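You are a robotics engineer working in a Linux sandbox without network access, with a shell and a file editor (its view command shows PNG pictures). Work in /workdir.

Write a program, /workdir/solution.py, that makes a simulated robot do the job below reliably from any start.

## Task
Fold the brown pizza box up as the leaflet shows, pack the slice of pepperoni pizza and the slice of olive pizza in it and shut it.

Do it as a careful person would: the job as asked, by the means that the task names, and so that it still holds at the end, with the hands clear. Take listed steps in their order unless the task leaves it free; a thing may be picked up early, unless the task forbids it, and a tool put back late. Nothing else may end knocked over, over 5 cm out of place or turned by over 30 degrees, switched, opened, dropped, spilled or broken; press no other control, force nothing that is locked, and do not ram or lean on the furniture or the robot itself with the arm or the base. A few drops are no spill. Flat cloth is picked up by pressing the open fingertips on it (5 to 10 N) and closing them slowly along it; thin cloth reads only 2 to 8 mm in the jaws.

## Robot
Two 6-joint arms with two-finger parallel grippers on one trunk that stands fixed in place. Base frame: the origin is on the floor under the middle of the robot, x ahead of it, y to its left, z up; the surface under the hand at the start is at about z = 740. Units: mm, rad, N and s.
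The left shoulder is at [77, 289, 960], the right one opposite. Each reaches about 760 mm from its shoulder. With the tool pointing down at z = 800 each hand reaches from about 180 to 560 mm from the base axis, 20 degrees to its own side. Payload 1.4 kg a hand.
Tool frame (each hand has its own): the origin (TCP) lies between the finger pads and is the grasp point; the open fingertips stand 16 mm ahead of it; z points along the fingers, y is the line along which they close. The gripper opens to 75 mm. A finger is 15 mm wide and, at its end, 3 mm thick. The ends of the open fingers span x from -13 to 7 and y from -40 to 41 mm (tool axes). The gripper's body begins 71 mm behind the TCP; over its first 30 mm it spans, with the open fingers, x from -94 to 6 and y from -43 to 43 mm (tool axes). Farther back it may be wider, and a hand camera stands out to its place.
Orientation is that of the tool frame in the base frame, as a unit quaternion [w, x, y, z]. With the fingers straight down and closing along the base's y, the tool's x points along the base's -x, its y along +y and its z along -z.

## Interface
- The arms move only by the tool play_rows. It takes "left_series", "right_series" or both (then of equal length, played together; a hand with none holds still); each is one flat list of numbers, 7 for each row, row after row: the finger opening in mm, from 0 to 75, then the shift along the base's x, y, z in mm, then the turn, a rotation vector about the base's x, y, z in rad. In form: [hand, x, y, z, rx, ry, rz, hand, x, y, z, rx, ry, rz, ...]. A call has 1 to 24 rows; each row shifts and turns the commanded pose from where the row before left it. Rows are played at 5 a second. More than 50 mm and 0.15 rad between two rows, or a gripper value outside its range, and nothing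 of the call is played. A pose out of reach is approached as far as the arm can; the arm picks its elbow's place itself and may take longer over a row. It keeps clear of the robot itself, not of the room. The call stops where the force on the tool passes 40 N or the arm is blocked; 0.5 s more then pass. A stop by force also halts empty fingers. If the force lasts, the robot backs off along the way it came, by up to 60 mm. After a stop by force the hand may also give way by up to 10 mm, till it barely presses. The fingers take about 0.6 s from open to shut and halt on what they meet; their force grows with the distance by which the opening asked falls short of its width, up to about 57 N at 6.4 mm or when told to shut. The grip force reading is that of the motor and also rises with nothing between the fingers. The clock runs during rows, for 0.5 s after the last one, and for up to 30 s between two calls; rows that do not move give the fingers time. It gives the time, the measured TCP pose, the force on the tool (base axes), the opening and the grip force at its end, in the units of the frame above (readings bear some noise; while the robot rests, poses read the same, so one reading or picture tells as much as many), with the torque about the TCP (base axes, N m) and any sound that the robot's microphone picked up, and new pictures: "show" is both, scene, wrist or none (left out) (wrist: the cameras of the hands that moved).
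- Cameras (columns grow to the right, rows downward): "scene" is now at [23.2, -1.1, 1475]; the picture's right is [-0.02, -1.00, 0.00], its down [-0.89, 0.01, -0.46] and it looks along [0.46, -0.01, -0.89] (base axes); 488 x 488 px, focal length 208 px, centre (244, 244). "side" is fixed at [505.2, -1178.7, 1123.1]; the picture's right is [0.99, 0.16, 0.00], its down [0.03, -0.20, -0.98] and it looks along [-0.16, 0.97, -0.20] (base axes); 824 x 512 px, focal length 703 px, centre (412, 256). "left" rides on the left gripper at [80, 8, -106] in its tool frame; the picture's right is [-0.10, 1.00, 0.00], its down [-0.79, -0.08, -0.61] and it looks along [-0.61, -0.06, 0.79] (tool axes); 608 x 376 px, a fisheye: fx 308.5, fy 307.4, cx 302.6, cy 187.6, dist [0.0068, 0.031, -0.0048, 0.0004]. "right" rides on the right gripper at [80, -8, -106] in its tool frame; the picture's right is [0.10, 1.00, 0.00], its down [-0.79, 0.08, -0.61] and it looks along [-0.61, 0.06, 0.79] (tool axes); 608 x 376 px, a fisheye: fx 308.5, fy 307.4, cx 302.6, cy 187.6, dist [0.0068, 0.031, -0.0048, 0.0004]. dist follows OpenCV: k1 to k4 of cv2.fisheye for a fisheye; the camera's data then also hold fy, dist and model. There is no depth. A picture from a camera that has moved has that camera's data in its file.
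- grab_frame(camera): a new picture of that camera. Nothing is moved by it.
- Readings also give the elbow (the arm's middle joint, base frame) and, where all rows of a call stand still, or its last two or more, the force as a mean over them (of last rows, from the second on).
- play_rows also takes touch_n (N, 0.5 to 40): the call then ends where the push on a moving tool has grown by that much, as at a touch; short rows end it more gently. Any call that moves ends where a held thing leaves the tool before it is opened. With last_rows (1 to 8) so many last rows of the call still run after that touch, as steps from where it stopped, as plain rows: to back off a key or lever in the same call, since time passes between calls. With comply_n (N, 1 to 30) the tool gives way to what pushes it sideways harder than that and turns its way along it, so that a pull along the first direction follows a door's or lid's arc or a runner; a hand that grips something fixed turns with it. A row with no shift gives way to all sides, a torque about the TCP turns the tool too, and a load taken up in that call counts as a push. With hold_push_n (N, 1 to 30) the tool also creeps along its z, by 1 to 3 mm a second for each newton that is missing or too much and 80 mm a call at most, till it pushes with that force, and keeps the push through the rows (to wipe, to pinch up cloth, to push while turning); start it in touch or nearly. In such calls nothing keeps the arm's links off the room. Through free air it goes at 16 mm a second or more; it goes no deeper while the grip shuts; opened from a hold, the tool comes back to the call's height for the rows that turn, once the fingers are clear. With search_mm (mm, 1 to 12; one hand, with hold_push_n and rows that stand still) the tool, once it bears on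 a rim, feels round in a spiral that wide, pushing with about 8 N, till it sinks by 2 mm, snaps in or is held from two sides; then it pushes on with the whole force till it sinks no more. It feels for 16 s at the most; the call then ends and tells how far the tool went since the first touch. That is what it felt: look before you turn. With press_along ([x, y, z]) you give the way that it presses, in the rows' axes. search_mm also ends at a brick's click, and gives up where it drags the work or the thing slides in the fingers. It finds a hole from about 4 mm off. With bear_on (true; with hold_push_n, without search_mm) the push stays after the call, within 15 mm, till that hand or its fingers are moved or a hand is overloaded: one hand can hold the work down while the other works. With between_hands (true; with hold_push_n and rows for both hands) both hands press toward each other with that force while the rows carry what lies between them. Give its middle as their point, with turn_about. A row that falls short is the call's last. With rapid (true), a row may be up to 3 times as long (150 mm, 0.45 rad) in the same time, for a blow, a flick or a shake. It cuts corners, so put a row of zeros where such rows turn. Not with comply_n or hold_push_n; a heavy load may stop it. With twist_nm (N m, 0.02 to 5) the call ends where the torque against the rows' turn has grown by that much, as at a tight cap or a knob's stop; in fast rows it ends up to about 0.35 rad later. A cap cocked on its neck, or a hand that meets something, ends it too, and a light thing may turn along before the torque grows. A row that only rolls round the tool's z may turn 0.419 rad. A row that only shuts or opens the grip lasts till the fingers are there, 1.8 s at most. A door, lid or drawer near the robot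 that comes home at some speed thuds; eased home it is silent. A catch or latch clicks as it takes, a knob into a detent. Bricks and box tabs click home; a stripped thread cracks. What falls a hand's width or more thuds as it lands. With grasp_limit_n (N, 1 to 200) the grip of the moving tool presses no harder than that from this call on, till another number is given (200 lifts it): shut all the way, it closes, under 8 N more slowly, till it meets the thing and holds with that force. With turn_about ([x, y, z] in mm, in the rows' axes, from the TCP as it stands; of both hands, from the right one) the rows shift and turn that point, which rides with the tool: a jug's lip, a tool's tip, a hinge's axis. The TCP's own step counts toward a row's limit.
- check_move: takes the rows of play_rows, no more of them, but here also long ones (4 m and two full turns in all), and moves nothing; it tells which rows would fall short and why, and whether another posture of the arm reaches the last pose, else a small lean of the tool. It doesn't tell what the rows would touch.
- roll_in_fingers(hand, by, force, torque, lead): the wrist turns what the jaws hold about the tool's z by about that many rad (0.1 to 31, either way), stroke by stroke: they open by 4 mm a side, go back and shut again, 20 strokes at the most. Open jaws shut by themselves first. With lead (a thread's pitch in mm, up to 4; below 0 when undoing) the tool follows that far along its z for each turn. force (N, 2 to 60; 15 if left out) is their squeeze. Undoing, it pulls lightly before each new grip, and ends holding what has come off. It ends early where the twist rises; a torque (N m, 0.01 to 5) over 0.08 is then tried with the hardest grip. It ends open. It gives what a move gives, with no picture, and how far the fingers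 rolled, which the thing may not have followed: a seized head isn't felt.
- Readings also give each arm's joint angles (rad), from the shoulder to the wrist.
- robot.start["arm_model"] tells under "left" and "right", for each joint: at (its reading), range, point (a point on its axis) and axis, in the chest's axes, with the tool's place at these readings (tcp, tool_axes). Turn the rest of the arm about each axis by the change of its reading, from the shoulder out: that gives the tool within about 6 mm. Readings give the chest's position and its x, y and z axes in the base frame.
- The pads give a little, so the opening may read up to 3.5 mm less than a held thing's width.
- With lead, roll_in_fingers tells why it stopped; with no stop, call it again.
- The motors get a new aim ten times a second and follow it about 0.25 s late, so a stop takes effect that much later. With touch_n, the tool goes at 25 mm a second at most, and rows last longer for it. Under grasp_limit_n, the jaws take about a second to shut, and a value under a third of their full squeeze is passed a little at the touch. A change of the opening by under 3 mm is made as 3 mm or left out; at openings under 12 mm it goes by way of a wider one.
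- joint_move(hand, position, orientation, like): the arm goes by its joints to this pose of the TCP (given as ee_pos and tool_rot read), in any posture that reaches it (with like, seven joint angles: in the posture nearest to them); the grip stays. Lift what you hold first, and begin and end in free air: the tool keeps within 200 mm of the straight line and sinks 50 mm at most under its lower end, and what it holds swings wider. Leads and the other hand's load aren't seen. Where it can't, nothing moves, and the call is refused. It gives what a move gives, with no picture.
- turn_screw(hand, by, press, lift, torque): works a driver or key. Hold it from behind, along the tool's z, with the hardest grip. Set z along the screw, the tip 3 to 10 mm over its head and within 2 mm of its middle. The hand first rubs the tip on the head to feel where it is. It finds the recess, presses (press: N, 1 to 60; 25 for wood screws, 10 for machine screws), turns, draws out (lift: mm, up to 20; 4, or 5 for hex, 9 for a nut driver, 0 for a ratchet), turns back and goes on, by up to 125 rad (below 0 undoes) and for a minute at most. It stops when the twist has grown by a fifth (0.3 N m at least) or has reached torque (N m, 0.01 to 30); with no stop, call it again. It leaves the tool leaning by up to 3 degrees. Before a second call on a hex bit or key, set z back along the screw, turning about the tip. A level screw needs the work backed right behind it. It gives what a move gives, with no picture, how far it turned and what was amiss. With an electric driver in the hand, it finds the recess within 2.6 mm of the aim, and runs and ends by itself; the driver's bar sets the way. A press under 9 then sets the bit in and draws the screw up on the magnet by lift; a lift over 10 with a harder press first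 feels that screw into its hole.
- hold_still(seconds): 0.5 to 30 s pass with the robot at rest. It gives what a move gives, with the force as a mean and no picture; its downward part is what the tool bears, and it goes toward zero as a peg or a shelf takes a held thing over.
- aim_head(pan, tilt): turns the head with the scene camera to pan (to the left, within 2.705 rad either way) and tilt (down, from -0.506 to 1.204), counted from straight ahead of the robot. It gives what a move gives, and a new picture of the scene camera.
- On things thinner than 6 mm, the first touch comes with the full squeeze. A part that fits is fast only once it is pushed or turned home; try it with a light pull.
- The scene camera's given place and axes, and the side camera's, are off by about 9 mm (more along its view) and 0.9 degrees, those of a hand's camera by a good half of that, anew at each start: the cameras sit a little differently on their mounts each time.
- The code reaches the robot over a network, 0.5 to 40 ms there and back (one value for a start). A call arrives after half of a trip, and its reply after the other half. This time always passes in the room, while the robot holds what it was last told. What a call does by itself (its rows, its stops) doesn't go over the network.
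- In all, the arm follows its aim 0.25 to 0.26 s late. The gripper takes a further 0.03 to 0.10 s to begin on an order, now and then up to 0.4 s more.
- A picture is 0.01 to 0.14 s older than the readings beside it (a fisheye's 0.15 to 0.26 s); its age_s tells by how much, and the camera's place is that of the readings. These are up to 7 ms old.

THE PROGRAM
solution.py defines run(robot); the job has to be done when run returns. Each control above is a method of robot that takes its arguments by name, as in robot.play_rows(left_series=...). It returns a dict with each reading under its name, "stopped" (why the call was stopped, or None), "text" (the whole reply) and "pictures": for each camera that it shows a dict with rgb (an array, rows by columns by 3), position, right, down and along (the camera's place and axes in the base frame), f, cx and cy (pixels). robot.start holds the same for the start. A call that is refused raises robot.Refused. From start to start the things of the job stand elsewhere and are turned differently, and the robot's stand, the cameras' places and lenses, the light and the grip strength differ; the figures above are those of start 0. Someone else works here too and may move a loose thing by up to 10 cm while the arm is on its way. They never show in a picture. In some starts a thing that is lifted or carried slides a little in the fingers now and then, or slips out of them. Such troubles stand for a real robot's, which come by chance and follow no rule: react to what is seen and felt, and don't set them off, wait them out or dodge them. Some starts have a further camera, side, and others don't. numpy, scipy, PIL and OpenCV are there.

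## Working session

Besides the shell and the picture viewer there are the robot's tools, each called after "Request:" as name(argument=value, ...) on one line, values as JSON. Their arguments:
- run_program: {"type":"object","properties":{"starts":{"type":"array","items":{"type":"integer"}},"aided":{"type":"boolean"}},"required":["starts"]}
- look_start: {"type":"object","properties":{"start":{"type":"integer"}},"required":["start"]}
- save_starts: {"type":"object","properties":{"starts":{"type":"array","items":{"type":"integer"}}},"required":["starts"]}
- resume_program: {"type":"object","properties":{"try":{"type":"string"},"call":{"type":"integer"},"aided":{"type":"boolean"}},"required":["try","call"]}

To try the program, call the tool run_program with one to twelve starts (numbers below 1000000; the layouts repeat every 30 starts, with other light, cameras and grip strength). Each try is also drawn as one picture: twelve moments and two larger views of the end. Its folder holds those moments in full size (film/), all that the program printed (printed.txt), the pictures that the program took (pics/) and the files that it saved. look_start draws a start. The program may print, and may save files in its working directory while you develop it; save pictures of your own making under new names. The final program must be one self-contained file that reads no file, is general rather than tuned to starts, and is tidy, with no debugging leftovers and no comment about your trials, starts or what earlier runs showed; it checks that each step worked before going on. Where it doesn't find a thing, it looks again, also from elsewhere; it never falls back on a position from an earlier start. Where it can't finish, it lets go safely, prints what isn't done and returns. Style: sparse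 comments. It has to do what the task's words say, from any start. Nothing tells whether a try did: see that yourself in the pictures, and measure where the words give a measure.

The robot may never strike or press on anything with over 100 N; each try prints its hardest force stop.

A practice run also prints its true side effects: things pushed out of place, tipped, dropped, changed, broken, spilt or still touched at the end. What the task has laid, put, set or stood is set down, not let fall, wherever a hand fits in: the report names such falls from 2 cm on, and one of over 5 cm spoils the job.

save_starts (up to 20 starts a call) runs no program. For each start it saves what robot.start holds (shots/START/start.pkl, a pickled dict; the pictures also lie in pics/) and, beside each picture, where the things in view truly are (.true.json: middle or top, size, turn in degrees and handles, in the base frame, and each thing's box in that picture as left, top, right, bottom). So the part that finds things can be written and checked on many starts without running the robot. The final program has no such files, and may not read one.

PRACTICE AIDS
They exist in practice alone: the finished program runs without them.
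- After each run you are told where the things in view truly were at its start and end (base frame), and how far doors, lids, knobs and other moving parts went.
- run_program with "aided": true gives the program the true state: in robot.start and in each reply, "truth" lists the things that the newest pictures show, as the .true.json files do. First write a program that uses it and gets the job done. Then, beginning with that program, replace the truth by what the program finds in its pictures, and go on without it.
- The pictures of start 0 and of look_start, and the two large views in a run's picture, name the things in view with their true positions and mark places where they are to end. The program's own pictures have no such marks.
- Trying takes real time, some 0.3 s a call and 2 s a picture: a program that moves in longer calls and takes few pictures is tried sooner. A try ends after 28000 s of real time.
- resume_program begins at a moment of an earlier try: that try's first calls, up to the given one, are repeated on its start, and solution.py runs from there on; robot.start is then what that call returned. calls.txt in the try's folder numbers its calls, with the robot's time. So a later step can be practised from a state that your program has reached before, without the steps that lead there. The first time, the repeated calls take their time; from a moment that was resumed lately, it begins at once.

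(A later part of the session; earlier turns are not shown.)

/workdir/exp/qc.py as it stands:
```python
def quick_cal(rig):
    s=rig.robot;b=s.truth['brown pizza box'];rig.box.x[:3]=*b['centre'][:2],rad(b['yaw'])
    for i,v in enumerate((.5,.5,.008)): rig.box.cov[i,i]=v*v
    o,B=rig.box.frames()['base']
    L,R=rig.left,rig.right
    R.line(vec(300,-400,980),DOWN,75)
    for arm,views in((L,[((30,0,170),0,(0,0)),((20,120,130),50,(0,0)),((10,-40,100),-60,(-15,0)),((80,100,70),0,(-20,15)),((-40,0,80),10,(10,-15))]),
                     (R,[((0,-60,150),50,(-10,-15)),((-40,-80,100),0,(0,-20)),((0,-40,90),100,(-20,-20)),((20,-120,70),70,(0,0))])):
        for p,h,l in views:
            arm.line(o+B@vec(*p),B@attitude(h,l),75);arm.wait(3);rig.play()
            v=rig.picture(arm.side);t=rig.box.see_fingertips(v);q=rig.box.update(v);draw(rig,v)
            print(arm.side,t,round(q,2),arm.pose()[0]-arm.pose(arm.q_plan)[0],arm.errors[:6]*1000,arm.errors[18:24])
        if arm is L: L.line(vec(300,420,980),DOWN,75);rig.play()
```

View /workdir/dev/m.png

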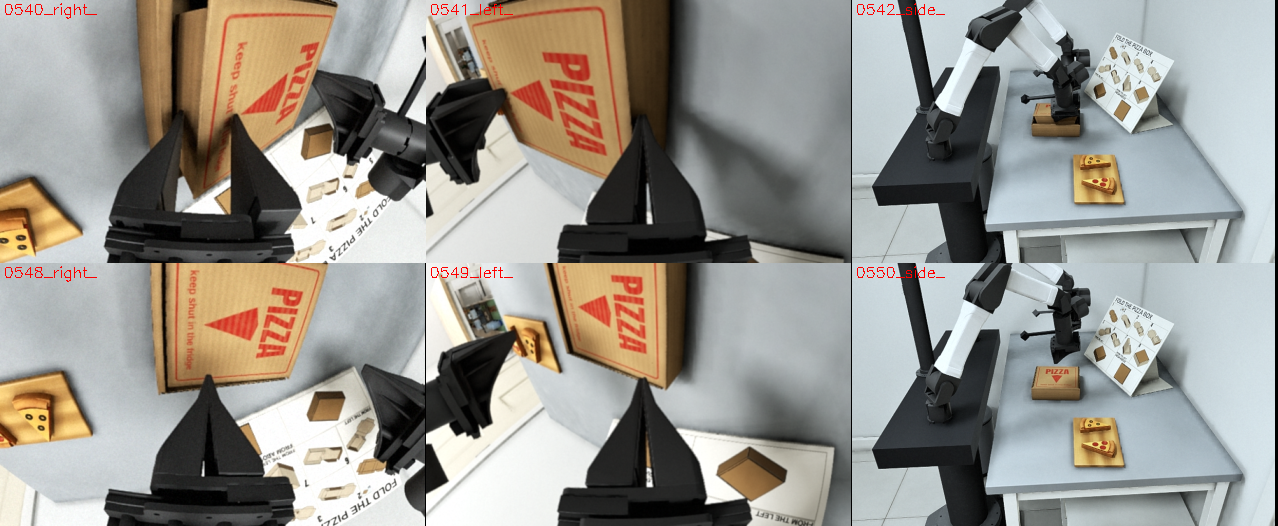

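```bash
cd /workdir && ls && wc -l src/*.py exp/f*.py exp/qc.py dev/*.py && cat src/a_geo.py src/b_arm.py
```

```text
dev
exp
pics
runs
shots
solution.py
src
start0
  227 src/a_geo.py
  132 src/b_arm.py
  226 src/c_track.py
  119 src/d_rig.py
   98 exp/f1.py
   58 exp/f2.py
   22 exp/f3.py
   33 exp/f4.py
   26 exp/f5.py
   25 exp/f6.py
   37 exp/f7.py
   13 exp/qc.py
   12 dev/an1.py
   34 dev/an2.py
   14 dev/an3.py
    8 dev/an4.py
   28 dev/an5.py
   29 dev/an6.py
    5 dev/cams.py
   19 dev/dry.py
   24 dev/geo.py
   80 dev/harness.py
   37 dev/kin.py
   17 dev/lay.py
   18 dev/mont.py
   13 dev/ortho.py
   19 dev/ortho2.py
   18 dev/t1.py
   38 dev/t2.py
    7 dev/t3.py
   19 dev/t4.py
   85 dev/vis0.py
 1540 total
import re

import cv2
import numpy as np
from scipy.ndimage import gaussian_filter, map_coordinates
from scipy.optimize import least_squares
from scipy.spatial.transform import Rotation

TABLE = 740.0
CARD = 2.8
TIP = 16.0
JOINTS = [0, 1, 3, 4, 5, 6]
X, Y, Z = np.eye(3)
DOWN = np.diag([-1.0, 1.0, -1.0])
rad, deg, norm = np.radians, np.degrees, np.linalg.norm


class Failed(Exception):
    pass


def vec(*values):
    return np.array(values, float)


def unit(v):
    return v / (norm(v, axis=-1, keepdims=True) + 1e-12)


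def cross(a, b):
    a, b = np.asarray(a), np.asarray(b)
    return a[..., [1, 2, 0]] * b[..., [2, 0, 1]] - a[..., [2, 0, 1]] * b[..., [1, 2, 0]]


def dot(a, b):
    return (a * b).sum(-1)


def turn(axis, angle):
    x, y, z = axis
    k = np.array([[0, -z, y], [z, 0, -x], [-y, x, 0.0]])
    return np.eye(3) + np.sin(angle) * k + (1 - np.cos(angle)) * k @ k


def rot_exp(v):
    angle = norm(v)
    return turn(v / angle, angle) if angle > 1e-12 else np.eye(3)


def rot_log(r):
    v = vec(r[2, 1] - r[1, 2], r[0, 2] - r[2, 0], r[1, 0] - r[0, 1]) / 2
    s, c = norm(v), (np.trace(r) - 1) / 2
    if c < -0.99:
        return Rotation.from_matrix(r).as_rotvec()
    return v if s < 1e-9 else v * np.arctan2(s, c) / s


def wrap(angle):
    return (angle + np.pi) % (2 * np.pi) - np.pi


def slope(radial, angle):
    return radial * np.sin(angle)[..., None] + Z * np.cos(angle)[..., None]


class Chain:
    """Nominal kinematics of one arm for stacks of poses; the end frame is at the fingertips."""

    UPPER, FORE, CRANK, WRIST = 264.0, 252.2, 0.2402, vec(-44.1, 0, -182.3)
    # Balls that cover the hand: place in the tool frame, radius, and the finger they ride on.
    HAND = np.array([[x, side * y, z, radius, side * rides] for x, y, z, radius, rides in [
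        (0, 1, -6, 7, 1), (-14, 6, -45, 20, 1), (1, 53, -76, 12, 0), (-89, 53, -76, 12, 0),
        (-44, 38, -85, 26, 0), (-70, 0, -85, 26, 0), (-18, 0, -85, 26, 0), (-44, 0, -130, 30, 0),
        (45, 0, -135, 10, 0), (87, 0, -139, 20, 0), (-44, 0, -182, 36, 0)]
        for side in ((1, -1) if y else (1,))], float)
    RADII = np.r_[HAND[:, 3], 37, 52, 45, 45, 45, 45]

    def __init__(self, start, side):
        model = start["arm_model"][side]
        points = np.array(model["point"]) + start["chest position"]
        self.low, self.high = np.array(model["range"])[JOINTS].T
        self.sign, self.foot = 1 if side == "left" else -1, vec(*points[0, :2], points[1, 2])

    def frames(self, q):
        swing, lift, bend, nod, tilt, roll = np.moveaxis(q, -1, 0)
        radial = np.stack([np.cos(swing), -self.sign * np.sin(swing), 0 * swing], -1)
        across, pitch = cross(Z, radial), lift + bend + nod
        shoulder = self.foot + 20 * radial
        elbow = shoulder + self.UPPER * slope(radial, lift)
        knuckle = elbow + self.FORE * slope(radial, lift + bend - self.CRANK)
        way, out = slope(radial, pitch), slope(radial, pitch - np.pi / 2)
        z = way * np.sin(tilt)[..., None] - self.sign * across * np.cos(tilt)[..., None]
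        x = self.sign * cross(z, out) * np.sin(roll)[..., None] - out * np.cos(roll)[..., None]
        r, wrist, zero = np.stack([x, cross(z, x), z], -1), knuckle + 74 * way, 0 * z
        points = np.stack([self.foot + zero, shoulder, elbow, knuckle, wrist, wrist], -2)
        axes = np.stack([zero - self.sign * Z, across, across, across,
                         self.sign * out, -self.sign * z], -2)
        return wrist - r @ self.WRIST, r, points, axes

    def pose(self, q):
        return self.frames(q)[:2]

    def torques(self, q, push):
        p, _, points, axes = self.frames(q)
        return dot(axes, cross(p[..., None, :] - points, push[..., None, :3]) + push[..., None, 3:])

    def balls(self, q, opening):
        p, r, points, axes = self.frames(q)
        hand = self.HAND[:, :3] + np.multiply.outer(opening, self.HAND[:, 4:] * Y / 2)
        elbow, knuckle, wrist = (points[..., i, :] for i in (2, 3, 4))
        arm = [wrist + 64 * self.sign * axes[..., 4, :]]
        arm += [knuckle + (elbow - knuckle) * t for t in np.linspace(0, 1, 5)]
        return np.concatenate([p[..., None, :] + hand @ r.swapaxes(-1, -2), np.stack(arm, -2)], -2)

    def solve(self, p, r):
        """Joint angles, and the reach (mm) that is left."""
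        wrist = p + r @ self.WRIST
        radial, z = unit((wrist - self.foot) * vec(1, 1, 0)), r[..., 2]
        pitch = np.arctan2(dot(z, radial), z[..., 2]) % (2 * np.pi)
        out = slope(radial, pitch - np.pi / 2)
        span = wrist - 74 * slope(radial, pitch) - self.foot - 20 * radial
        length, upper, fore = norm(span, axis=-1), self.UPPER, self.FORE
        bend = np.arccos(np.clip((length ** 2 - upper ** 2 - fore ** 2) / (2 * upper * fore), -1, 0.97))
        lift = (np.arctan2(dot(span, radial), span[..., 2])
                - np.arctan2(fore * np.sin(bend), upper + fore * np.cos(bend)))
        bend = bend + self.CRANK
        q = [-self.sign * np.arctan2(radial[..., 1], radial[..., 0]), lift, bend,
             pitch - lift - bend, np.arccos(np.clip(self.sign * dot(z, cross(radial, Z)), -1, 1)),
             self.sign * np.arctan2(dot(r[..., 0], cross(z, out)), -dot(r[..., 0], out))]
        return np.stack(q, -1), upper + fore - length


class View:
    """One picture with its lens and its camera's pose."""

    def __init__(self, picture, name):
        self.name, self.rgb = name, np.asarray(picture["rgb"])
        self.p = vec(*picture["position"])
        axes = np.array([picture["right"], picture["down"], picture["along"]], float)
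        self.r = Rotation.from_matrix(axes.T).as_matrix()
        self.given = self.p, self.r
        self.focal = vec(picture["f"], picture.get("fy", picture["f"]))
        self.centre = vec(picture["cx"], picture["cy"]) - 0.5
        self.fisheye = picture.get("model") == "fisheye"
        self.dist = np.r_[np.ravel(picture.get("dist", [])), np.zeros(5)]

    def bend(self, angle):
        return angle * np.polyval([*self.dist[3::-1], 1], angle * angle)

    def pixel(self, points):
        c = (points - self.p) @ self.r
        if self.fisheye:
            radius = np.hypot(c[..., 0], c[..., 1]) + 1e-9
            flat = c[..., :2] * (self.bend(np.arctan2(radius, c[..., 2])) / radius)[..., None]
        else:
            flat = c[..., :2] / np.maximum(c[..., 2:], 1e-3)
        return flat * self.focal + self.centre

    def ray(self, pixels):
        flat = (np.asarray(pixels, float) - self.centre) / self.focal
        radius = norm(flat, axis=-1, keepdims=True) + 1e-9
        angles = np.linspace(0, 1.6, 400)
        angle = np.interp(radius, self.bend(angles), angles) if self.fisheye else np.arctan(radius)
        return np.concatenate([flat / radius * np.sin(angle), np.cos(angle)], -1) @ self.r.T

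    def ground(self, pixels, height):
        ray = self.ray(pixels)
        return self.p + ray * (height - self.p[2]) / np.minimum(ray[..., 2:], -1e-3)

    def inside(self, pixels, border=3):
        rows, cols = self.rgb.shape[:2]
        return ((pixels >= border) & (pixels <= vec(cols, rows) - 1 - border)).all(-1)

    def colours(self, points):
        u = self.pixel(points).astype("f4")
        return cv2.remap(self.rgb, u[..., 0], u[..., 1], cv2.INTER_LINEAR), self.inside(u)


def mirrored(half):
    return half + [(-x, y) for x, y in half[::-1]]


def cut_panels():
    """name: parent, a point on the crease, the way out from it, outline (flat, anticlockwise)."""
    panels = {
        "base": (None, (0, 0), (0, 0), mirrored([(86.5, -91.5), (86.5, 91.5)])),
        "front": ("base", (0, -91.5), (0, -1), mirrored([(88, -139.7), (88, -91.5)])),
        "top": ("front", (0, -139.7), (0, -1), mirrored([(84, -146.5), (84, -139.7)])),
        "inner": ("top", (0, -146.5), (0, -1), mirrored(
            [(30, -191), (32, -193.7), (64, -193.7), (65.5, -191), (81.7, -191), (84, -146.5)])),
        "back": ("base", (0, 91.5), (0, 1), mirrored([(86.3, 91.5), (86.3, 139.7)])),
        "lid": ("back", (0, 139.7), (0, 1), mirrored([(82, 139.7), (82, 312.8)])),
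        "flap": ("lid", (0, 312.8), (0, 1), mirrored([(78, 312.8), (66, 353.5)])),
    }
    paired = {
        "side": ("base", (86.5, 0), (1, 0),
                 [(86.5, -88.3), (134.7, -88.3), (134.7, 88.3), (86.5, 88.3)]),
        "front ear": ("side", (111, -88.3), (0, -1),
                      [(90, -146.5), (124, -146.5), (133, -129), (133, -88.3), (90, -88.3)]),
        "back ear": ("side", (111, 88.3), (0, 1),
                     [(89.7, 88.3), (132.7, 88.3), (132.7, 124.5), (123.5, 144), (89.7, 144)]),
        "wing": ("lid", (82, 226), (1, 0),
                 [(82, 146.5), (90, 148.3), (100, 154), (107, 162.5), (113, 172), (122, 191),
                  (122, 290.5), (82, 306.4)]),
    }
    for sign in (1, -1):
        for name, (parent, point, out, outline) in paired.items():
            panels[name, sign] = (
                (parent, sign) if parent in paired else parent,
                (sign * point[0], point[1]), (sign * out[0], out[1]),
                [(sign * x, y) for x, y in outline[::sign]])
    return {name: (parent, vec(*point, 0), vec(*out, 0), np.c_[outline, np.zeros(len(outline))])
            for name, (parent, point, out, outline) in panels.items()}


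PANELS = cut_panels()
HINGES = list(PANELS)[1:]


def panel_frames(place, angles):
    frames = {"base": (vec(place[0], place[1], TABLE + CARD / 2), turn(Z, place[2]))}
    for name, angle in zip(HINGES, angles):
        parent, point, out, _ = PANELS[name]
        p, r = frames[parent]
        own = r @ turn(cross(out, Z), angle)
        frames[name] = p + r @ point - own @ point, own
    return frames
LINK_MASS = vec(1.47, 0.98, 0.47, 0.40, 0.75)
STIFFNESS = vec(80, 80, 80, 10, 10, 10) * 1e3
JOINT_MARGIN = vec(0.1, 0.1, 0.1, 0.08, 0.1, 0.06)
HOME = vec(0.4, 0.7, 1.5, 0.9, 1.57, 0.0)


class Arm:
    """One arm: its error model, its planned rows, and the pose that it was last told."""

    # Joint offsets, joint gains, backlash, shift of the base, shift and turn of the camera.
    MEAN = np.r_[np.zeros(12), vec(-3, -1, 0, -1, 0, -1.5) / 1e3, np.zeros(9)]
    SPREAD = np.r_[vec(20, 25, 25, 45, 45, 50) / 1e3, np.full(6, 0.01), np.full(6, 0.0012),
                   2, 2, 4, np.full(3, 6.0), np.full(3, 0.009)]

    def __init__(self, start, side):
        self.side, self.sign = side, 1 if side == "left" else -1
        self.chain = Chain(start, side)
        self.errors = self.MEAN.copy()
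        self.read(start)
        self.told = self.chain.pose(self.q)
        self.q_told, self.q_plan = self.q.copy(), self.q.copy()
        self.drift, self.trail, self.rows = np.zeros(6), np.zeros((2, 6)), []
        self.opening, self.push = 75.0, np.zeros(6)
        view = View(start["pictures"][side], side)
        w, x, y, z = start[side + "_tool_rot"]
        r = Rotation.from_quat([x, y, z, w]).as_matrix()
        self.mount = r.T @ (view.p - start[side + "_ee_pos"]) - TIP * Z, r.T @ view.r

    def read(self, reply):
        self.q = np.array(reply[self.side + "_joint angles"])[JOINTS]
        self.width = reply[self.side + "_width"]
        self.force = vec(*reply.get(self.side + "_mean force", reply[self.side + "_force"]))

    def true_joints(self, q, errors):
        return q + errors[:6] + errors[6:12] * (q - HOME) + errors[12:18] * self.drift

    def pose(self, q=None, errors=None):
        errors = self.errors if errors is None else errors
        p, r = self.chain.pose(self.true_joints(self.q if q is None else q, errors))
        return p + errors[18:21], r

    def balls(self, q, opening=None):
        opening = self.opening if opening is None else opening
        return self.chain.balls(self.true_joints(q, self.errors), opening) + self.errors[18:21]

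    def camera(self, q=None, errors=None):
        errors = self.errors if errors is None else errors
        p, r = self.pose(q, errors)
        return p + r @ (self.mount[0] + errors[21:24]), r @ rot_exp(errors[24:]) @ self.mount[1]

    def solve(self, p, r):
        """Joint readings for stacked true poses, and the room (rad) to the nearest limit."""
        e, chain = self.errors, self.chain
        q, spare = chain.solve(p - e[18:21], r)
        q = (q - self.true_joints(np.zeros(6), e)) / (1 + e[6:12])
        room = np.minimum(q - chain.low, chain.high - q) - JOINT_MARGIN
        return q, np.minimum(room.min(-1), (spare - 6) / 100)

    def dead_band(self, q):
        """How far each joint trails its aim through friction."""
        p, r, points, axes = self.chain.frames(q)
        centres = np.vstack([(points[1:4] + points[2:5]) / 2, points[5], p + r @ vec(-35, 0, -100)])
        load = abs(LINK_MASS @ cross(centres - points[1], 9.81e-3 * Z) @ axes[1])
        return vec(5, 3 + 2.1 * load, 15, 13, 10, 9) / 1e3

    def lead(self, q):
        band = self.dead_band(q) + np.where(self.drift > 0, *self.trail)
        return self.drift * band + self.chain.torques(q, self.push) / STIFFNESS

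    def last_aim(self):
        return self.rows[-1][0] if self.rows else self.q_told

    def add_aim(self, aim):
        aim = np.clip(aim, self.chain.low + 0.03, self.chain.high - 0.03)
        last = self.last_aim()
        (p0, r0), (p1, r1) = self.chain.pose(last), self.chain.pose(aim)
        count = int(max(norm(p1 - p0) / 45, norm(rot_log(r1 @ r0.T)) / 0.135)) + 1
        self.rows += [(last + (aim - last) * (i + 1) / count, self.opening) for i in range(count)]

    def add(self, q):
        self.drift = np.clip(self.drift + (q - self.q_plan) / 0.002, -1, 1)
        self.q_plan = q
        self.add_aim(q + self.lead(q))

    def line(self, p=None, r=None, opening=None, push=None, step=30.0, rows=1):
        """Plan a straight move of the fingertips; push is the force to press with at its end."""
        p0, r0 = self.pose(self.q_plan)
        p, r = p0 if p is None else p, r0 if r is None else r
        spin = rot_log(r @ r0.T)
        pushes = self.push, self.push if push is None else np.r_[push, 0, 0, 0][:6]
        openings = self.opening, self.opening if opening is None else opening
        count = int(max(rows, np.ceil(norm(p - p0) / step), np.ceil(norm(spin) / 0.11)))
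        for t in np.arange(1, count + 1) / count:
            self.push = pushes[0] + (pushes[1] - pushes[0]) * t
            self.opening = openings[0] + (openings[1] - openings[0]) * t
            q, room = self.solve(p0 + (p - p0) * t, rot_exp(spin * t) @ r0)
            if room < -0.25:
                raise Failed(f"a pose is out of the {self.side} arm's reach")
            self.add(q)

    def wait(self, rows):
        self.rows += [(self.last_aim(), self.opening)] * rows

    def trim(self):
        """Learn from what the joints still lack, and plan a row that takes it up."""
        error = self.q_plan - self.q
        self.trail += np.array([self.drift > 0.9, self.drift < -0.9]) * error * self.drift
        self.trail = np.clip(self.trail, -0.4 * self.dead_band(self.q), 0.6 * self.dead_band(self.q))
        self.drift = np.where(np.abs(error) > 0.003, np.sign(error), self.drift)
        self.add_aim(self.q_plan + self.lead(self.q_plan))

    def series(self, count):
        self.wait(max(0, count - len(self.rows)))
        values = []
        for self.q_told, opening in self.rows[:count]:
            p, r = self.chain.pose(self.q_told)
            shift = p - TIP * r[:, 2] - self.told[0] + TIP * self.told[1][:, 2]
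            values += [np.clip(opening, 0, 75), *shift, *rot_log(r @ self.told[1].T)]
            self.told = p, r
        del self.rows[:count]
        return [float(v) for v in values]

    def resume(self, rows):
        """Go on with these rows from where a stop has left the arm."""
        self.rows, self.q_told, self.told = [], self.q.copy(), self.chain.pose(self.q)
        self.add_aim(rows[0][0])
        self.rows = [(aim, rows[0][1]) for aim, _ in self.rows] + rows[1:]

    def forget_plan(self):
        self.rows, self.push, self.drift = [], np.zeros(6), np.zeros(6)
        self.q_told, self.q_plan = self.q.copy(), self.q.copy()
        self.told = self.chain.pose(self.q)
```

```bash
cd /workdir && cat src/c_track.py src/d_rig.py
```

```text
def edge_samples(step=5.0):
    """Points on the cut edges and creases: panel, place, direction, and the panel across."""
    names, rows = list(PANELS), []
    for name, (parent, point, out, outline) in PANELS.items():
        children = [child for child in HINGES if PANELS[child][0] == name]
        for a, b in zip(outline, np.roll(outline, -1, 0)):
            if any(max(abs((v - PANELS[c][1]) @ PANELS[c][2]) for v in (a, b)) < 0.1
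                   for c in children):
                continue
            crease = parent and max(abs((v - point) @ out) for v in (a, b)) < 0.1
            count = int(norm(b - a) / step)
            for t in (np.arange(count) + 0.5) / max(count, 1):
                rows.append([names.index(name), *(a + (b - a) * t), *unit(b - a),
                             names.index(parent) if crease else -1])
    rows = np.array(rows)
    return rows[:, 0].astype(int), rows[:, 1:4], rows[:, 4:7], rows[:, 7].astype(int)


def carried_by(name):
    return [] if name == "base" else [name] + carried_by(PANELS[name][0])


SAMPLES = edge_samples()
CARRIES = np.array([[hinge in carried_by(name) for hinge in HINGES] for name in PANELS])
HULLS = [cv2.convexHull(panel[3][:, :2].astype("f4"))[:, 0].astype(float)
         for panel in PANELS.values()]


def cast(frames, origin, rays):
    """How far along each ray each panel lies; inf where the ray misses it."""
    hits = []
    for (p, r), hull in zip(frames.values(), HULLS):
        start, way = (origin - p) @ r, rays @ r
        far = -start[2] / np.where(np.abs(way[:, 2]) < 1e-9, 1e-9, way[:, 2])
        spot = start[:2] + way[:, :2] * far[:, None]
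        outward = (np.roll(hull, -1, 0) - hull) @ np.array([[0, -1], [1, 0]])
        within = (spot @ outward.T <= (hull * outward).sum(1)).all(1)
        hits.append(np.where(within & (far > 0), far, np.inf))
    return np.array(hits).T


def sample(image, pixels):
    return map_coordinates(image, [pixels[..., 1], pixels[..., 0]], order=1, mode="nearest")


class Tracker:
    """A Kalman filter over the box's place and folds and the errors of arms and cameras."""

    PLACE, FOLDS = slice(0, 3), slice(3, 17)
    CAMERAS = {"left": slice(17, 44), "right": slice(44, 71), "scene": slice(71, 77)}

    def __init__(self, arms):
        self.arms = arms
        self.x = np.r_[np.zeros(17), Arm.MEAN, Arm.MEAN, np.zeros(6)]
        spread = np.r_[15, 15, 0.05, np.full(14, 1e-3), Arm.SPREAD, Arm.SPREAD,
                       9, 9, 14, np.full(3, 0.015)]
        self.cov = np.diag(spread ** 2)

    def adopt(self, x, cov):
        self.x, self.cov = x, cov
        for side, arm in self.arms.items():
            arm.errors = x[self.CAMERAS[side]].copy()

    def frames(self):
        return panel_frames(self.x[self.PLACE], self.x[self.FOLDS])

    def angle(self, name):
        return deg(self.x[3 + HINGES.index(name)])

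    def spread(self, name):
        return deg(np.sqrt(np.diag(self.cov)[3 + HINGES.index(name)]))

    def reset(self, index, value, spread):
        self.x[index], self.cov[index], self.cov[:, index] = value, 0, 0
        self.cov[index, index] = spread ** 2

    def expect(self, name, angle, spread):
        self.reset(3 + HINGES.index(name), rad(angle), rad(spread))

    def loosen(self, shift):
        self.cov[:3, :3] += np.diag(vec(shift, shift, shift / 150) ** 2)

    def camera(self, view, x):
        errors, play = x[self.CAMERAS[view.name]], np.r_[x[77:], np.zeros(6)][:6]
        if view.name in self.arms:
            arm = self.arms[view.name]
            return arm.camera(arm.q + play, errors)
        return view.given[0] + errors[:3], rot_exp(errors[3:]) @ view.given[1]

    def aim(self, view):
        view.p, view.r = self.camera(view, self.x)
        return view

    def camera_twists(self, view, x):
        p, r = self.camera(view, x)
        twists = np.zeros((len(x), 6))
        for i in [*range(77)[self.CAMERAS[view.name]], *range(77, len(x))]:
            p1, r1 = self.camera(view, x + 1e-4 * (np.arange(len(x)) == i))
            spin = rot_log(r1 @ r.T) / 1e-4
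            twists[i] = -np.r_[(p1 - p) / 1e-4 + cross(p, spin), spin]
        return twists

    def edges(self, view, x, twists):
        """The box's visible edges in the picture, and how they shift with the state."""
        view.p, view.r = self.camera(view, x)
        frames = panel_frames(x[self.PLACE], x[self.FOLDS])
        panel, spot, way, across = SAMPLES
        origins, rots = (np.array(v) for v in zip(*frames.values()))
        point = origins[panel] + np.einsum("nij,nj->ni", rots[panel], spot)
        along, normal = np.einsum("nij,nj->ni", rots[panel], way), rots[panel][:, :, 2]
        out = cross(along, normal)
        facing = (unit(view.p - point) * normal).sum(1)
        hits = cast(frames, view.p, unit(point - view.p))
        rows = np.arange(len(panel))
        hits[rows, panel] = hits[rows, np.where(across < 0, panel, across)] = np.inf
        seen = hits.min(1) > norm(point - view.p, axis=1) - 1.5
        point = point + normal * np.sign(facing)[:, None] * CARD / 2
        pixel = view.pixel(point)
        slopes = np.stack([view.pixel(point + axis * 0.1) - pixel for axis in np.eye(3)], -1) * 10
        side = unit(np.einsum("nij,nj->ni", slopes, along)) @ np.array([[0, 1], [-1, 0]])
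        gain = np.einsum("ni,nij->nj", side, slopes)
        flip = np.sign((gain * out).sum(1))[:, None]
        side, gain = side * flip, gain * flip
        twists = twists.copy()
        twists[:3] = [*X, 0, 0, 0], [*Y, 0, 0, 0], [*cross(origins[0], Z), *Z]
        for i, name in enumerate(HINGES):
            (p, r), (_, pivot, outward, _) = frames[name], PANELS[name]
            axis = r @ cross(outward, Z)
            twists[3 + i] = np.r_[cross(p + r @ pivot, axis), axis]
        jac = np.c_[gain, cross(point, gain)] @ twists.T
        jac[:, self.FOLDS] *= CARRIES[panel]
        scale = norm(gain, axis=1)
        beyond = view.ray(pixel + side * (2 + 5 * scale)[:, None])
        outline = (across < 0) & np.isinf(cast(frames, view.p, beyond).min(1))
        flat = (across >= 0) & ((normal * rots[across][:, :, 2]).sum(1) > 0.97)
        flat &= ~np.isin(panel, [list(PANELS).index(name) for name in ("top", "inner")])
        keep = seen & view.inside(pixel, 5) & (outline | flat) & (np.abs(facing) > 0.12)
        return {"pixel": pixel[keep], "side": side[keep], "jac": jac[keep], "panel": panel[keep],
                "outline": outline[keep], "flat": flat[keep], "scale": (gain * out).sum(1)[keep]}

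    @staticmethod
    def match(layers, edges, reach):
        """Search across each edge for its place in the picture."""
        brown, light = layers
        steps = np.linspace(-1, 1, 49 if reach.max() > 8 else 25)
        offsets = reach[:, None] * steps

        def at(image, shift):
            moved = offsets + np.reshape(shift, (-1, 1))
            return sample(image, edges["pixel"][:, None] + edges["side"][:, None] * moved[..., None])

        rim = (at(brown, -1) - at(brown, 1)) / (at(light, -3) + 20) * (at(light, 4) > 55)
        wide = np.maximum(edges["scale"] * 4, 2)
        middle = (at(light, 0) + at(light, wide / 4) + at(light, -wide / 4)) / 3
        groove = 4 * (np.minimum(at(light, -wide), at(light, wide)) - middle) / (middle + 20)
        groove *= at(brown, 0) > 0.3 * middle
        score = np.where(edges["outline"][:, None], rim, groove * (reach < 12)[:, None])
        best = (score * (1 - 0.3 * steps ** 2)).argmax(1)
        rows = np.arange(len(best))
        return offsets[rows, best], (score[rows, best] > 0.1) & (np.abs(steps[best]) < 1)

    def update(self, view):
        image = gaussian_filter(view.rgb.astype("f4"), (0.7, 0.7, 0))
        layers = image[..., 0] - image[..., 2], image.mean(2)
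        prior = np.r_[self.x, np.zeros(6)]
        cov = np.diag(np.r_[np.zeros(77), np.full(6, 0.002 ** 2)])
        cov[:77, :77] = self.cov
        root = np.linalg.cholesky(cov + 1e-14 * np.eye(83))
        x, twists = prior, self.camera_twists(view, prior)
        for share in (3, 2, 1.3, 0.8, 0.5, 0.3, 0.15, 0, 0):
            edges = self.edges(view, x, twists)
            if len(edges["pixel"]) < 12:
                return 0.0
            jac = edges["jac"] @ root
            reach = np.clip(np.minimum(norm(jac, axis=1), 20) * share, 3, None)
            shift, found = self.match(layers, edges, reach)
            wanted, miss = shift + edges["jac"] @ (x - prior), shift
            for power in (1, 1, 2, 2):
                weight = found / (1 + (miss * 3 / reach) ** 2) ** power / (reach / 2) ** 2
                info = np.eye(83) + (jac.T * weight) @ jac
                step = np.linalg.solve(info, (jac.T * weight) @ wanted)
                miss = wanted - jac @ step
            x = prior + root @ step
        view.p, view.r = self.camera(view, x)
        view.edges, view.good = edges, found & (np.abs(miss) < 1.5)
        self.adopt(x[:77], (root @ np.linalg.solve(info, root.T))[:77, :77])
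        return view.good.mean()

    def see_fingertips(self, view):
        """The open fingertips in the picture tell where the camera sits on the hand."""
        arm = self.arms[view.name]
        value = gaussian_filter(view.rgb.max(2).astype("f4"), 0.6)
        tips = np.array([[6, sign * (arm.width / 2 + 1), 0] for sign in (-1, 1)])

        def predict(x):
            view.p, view.r = self.camera(view, x)
            p, r = arm.pose(errors=x[self.CAMERAS[arm.side]])
            return view.pixel(p + tips @ r.T).ravel()

        seen = []
        for u in predict(self.x).reshape(2, 2):
            left, top = int(u[0]) - 45, int(u[1]) - 45
            patch = cv2.resize(value[top:top + 110, left:left + 90], None, fx=4, fy=4,
                               interpolation=cv2.INTER_CUBIC)
            level = (np.percentile(patch[-40:], 10) + np.median(patch[:120])) / 2
            labels = cv2.connectedComponents((patch < level).astype("u1"))[1]
            rows, cols = np.nonzero(labels == np.bincount(labels[-1], minlength=2)[1:].argmax() + 1)
            if len(rows) < 500:
                return False
            end = (rows > rows.min() + 4) & (rows < rows.min() + 12)
            if rows.min() == 0 or not 4 < np.ptp(cols[end]) < 48:
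                return False
            seen += [left + (cols[end].mean() + 0.5) / 4 - 0.5, top + rows.min() / 4 - 0.5]
        x = self.x
        for _ in range(3):
            now, jac = predict(x), np.zeros((4, 77))
            for i in range(77)[self.CAMERAS[arm.side]][21:]:
                jac[:, i] = (predict(x + 1e-4 * (np.arange(77) == i)) - now) / 1e-4
            error = seen - now + jac @ (x - self.x)
            doubt = np.linalg.inv(jac @ self.cov @ jac.T + 0.6 * np.eye(4))
            gain = self.cov @ jac.T @ doubt
            x = self.x + gain @ error
        if error @ doubt @ error > 30:
            return False
        self.adopt(x, self.cov - gain @ jac @ self.cov)
        return True
def attitude(heading, lean=(0, 0)):
    """The tool pointing down, turned by heading; lean (degrees) is the way the wrist goes over."""
    return rot_exp(rad(cross(Z, vec(*lean[:2], 0)))) @ turn(Z, rad(heading)) @ DOWN


def block(p, r, low, high):
    low, high = vec(*low), vec(*high)
    return p + r @ (low + high) / 2, r, (high - low) / 2


def gap(balls, radii, blocks):
    """The least distance between each stack of balls and some blocks."""
    least = np.full(balls.shape[:-2], 1e3)
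    for centre, r, half in blocks:
        d = np.abs((balls - centre) @ r) - half
        far = norm(np.maximum(d, 0), axis=-1) + np.minimum(d.max(-1), 0) - radii
        least = np.minimum(least, far.min(-1))
    return least


def gap_between(a, b):
    square = dot(a, a)[..., None] + dot(b, b)[..., None, :] - 2 * a @ b.swapaxes(-1, -2)
    return (np.sqrt(np.abs(square)) - Chain.RADII[:, None] - Chain.RADII).min((-1, -2))


def card_blocks(frames):
    return [block(p, r, PANELS[name][3].min(0) - 1.4 * Z, PANELS[name][3].max(0) + 1.4 * Z)
            for name, (p, r) in frames.items()]


TRUNK = [block(np.zeros(3), np.eye(3), (-165, -435, 793), (165, 435, 860)),
         block(np.zeros(3), np.eye(3), (-100, -350, 860), (105, 350, 1500))]
TOP = block(np.zeros(3), np.eye(3), (0, -1e3, 0), (1e3, 1e3, TABLE))


class Rig:
    """Both arms and the cameras."""

    def __init__(self, robot):
        self.robot = robot
        self.left, self.right = Arm(robot.start, "left"), Arm(robot.start, "right")
        self.arms = {"left": self.left, "right": self.right}
        self.box = Tracker(self.arms)
        self.things = {}
        self.random = np.random.default_rng(1)

    def other(self, arm):
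        return self.right if arm is self.left else self.left

    def room(self, arm, q):
        """How much more than the usual distance the arm keeps from everything."""
        other, true = self.other(arm), arm.balls(q)
        told = arm.chain.balls(q, arm.opening)
        return np.min([
            gap(told[..., :-3, :], Chain.RADII[:-3], TRUNK) - 22,
            gap_between(told, other.chain.balls(other.last_aim(), other.opening)) - 35,
            gap_between(true, other.balls(other.q_plan)) - 25,
            gap(true, Chain.RADII, [TOP, *self.things.values(), *card_blocks(self.box.frames())]) - 30],
            axis=0)

    def route(self, arm, goal):
        """Plan a clear way to some joint angles."""
        start, share = arm.q_plan, np.linspace(0, 1, 16)[:, None]
        ends = np.minimum(self.room(arm, np.array([start, goal])) - 3, 0)
        allowed = np.r_[ends[0] * (1 - share[:, 0]), ends[1] * share[:, 0]]
        for spread in (0.1, 0.25, 0.5, 0.8):
            stray = self.random.normal(0, spread, (120, 6)) * self.random.random((120, 1)) ** 0.5
            stray[0] = 0
            via = np.clip((start + goal) / 2 + stray, arm.chain.low + 0.25, arm.chain.high - 0.25)
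            ways = np.concatenate([start + (via - start)[:, None] * share,
                                   via[:, None] + (goal - via)[:, None] * share], 1)
            clear = (self.room(arm, ways) >= allowed).all(1)
            if clear.any():
                best = via[np.where(clear, norm(stray, axis=1), np.inf).argmin()]
                for a, b in ((start, best), (best, goal)):
                    count = int(np.abs(b - a).max() / 0.1) + 1
                    for t in np.arange(1, count + 1) / count:
                        arm.add(a + (b - a) * t)
                return
        raise Failed(f"there is no clear way for the {arm.side} arm")

    def travel(self, arm, p, r, opening=None):
        goal, room = arm.solve(p, r)
        if room < -0.25:
            raise Failed(f"a pose is out of the {arm.side} arm's reach")
        arm.push = np.zeros(6)
        arm.opening = arm.opening if opening is None else opening
        self.route(arm, goal)

    def play(self, **options):
        """Play the planned rows; False if they were cut short."""
        while any(arm.rows for arm in self.arms.values()):
            moving = {arm: list(arm.rows) for arm in self.arms.values() if arm.rows}
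            count = min(24, max(len(rows) for rows in moving.values()))
            series = {arm.side + "_series": arm.series(count) for arm in moving}
            reply = self.robot.play_rows(**series, **options)
            for arm in self.arms.values():
                arm.read(reply)
            slip = re.search(r"row (\d+).*held thing left", reply["stopped"] or "")
            if slip:
                for arm, rows in moving.items():
                    arm.resume(rows[int(slip[1]) - 1:] or rows[-1:])
            elif reply["stopped"]:
                for arm in moving:
                    arm.forget_plan()
                return False
        return True

    def settle(self, arm, within=1.5):
        self.play()
        for _ in range(3):
            if norm(arm.pose()[0] - arm.pose(arm.q_plan)[0]) < within:
                break
            arm.trim()
            arm.wait(1)
            self.play()

    def picture(self, camera):
        return self.box.aim(View(self.robot.grab_frame(camera=camera)["pictures"][camera], camera))
```

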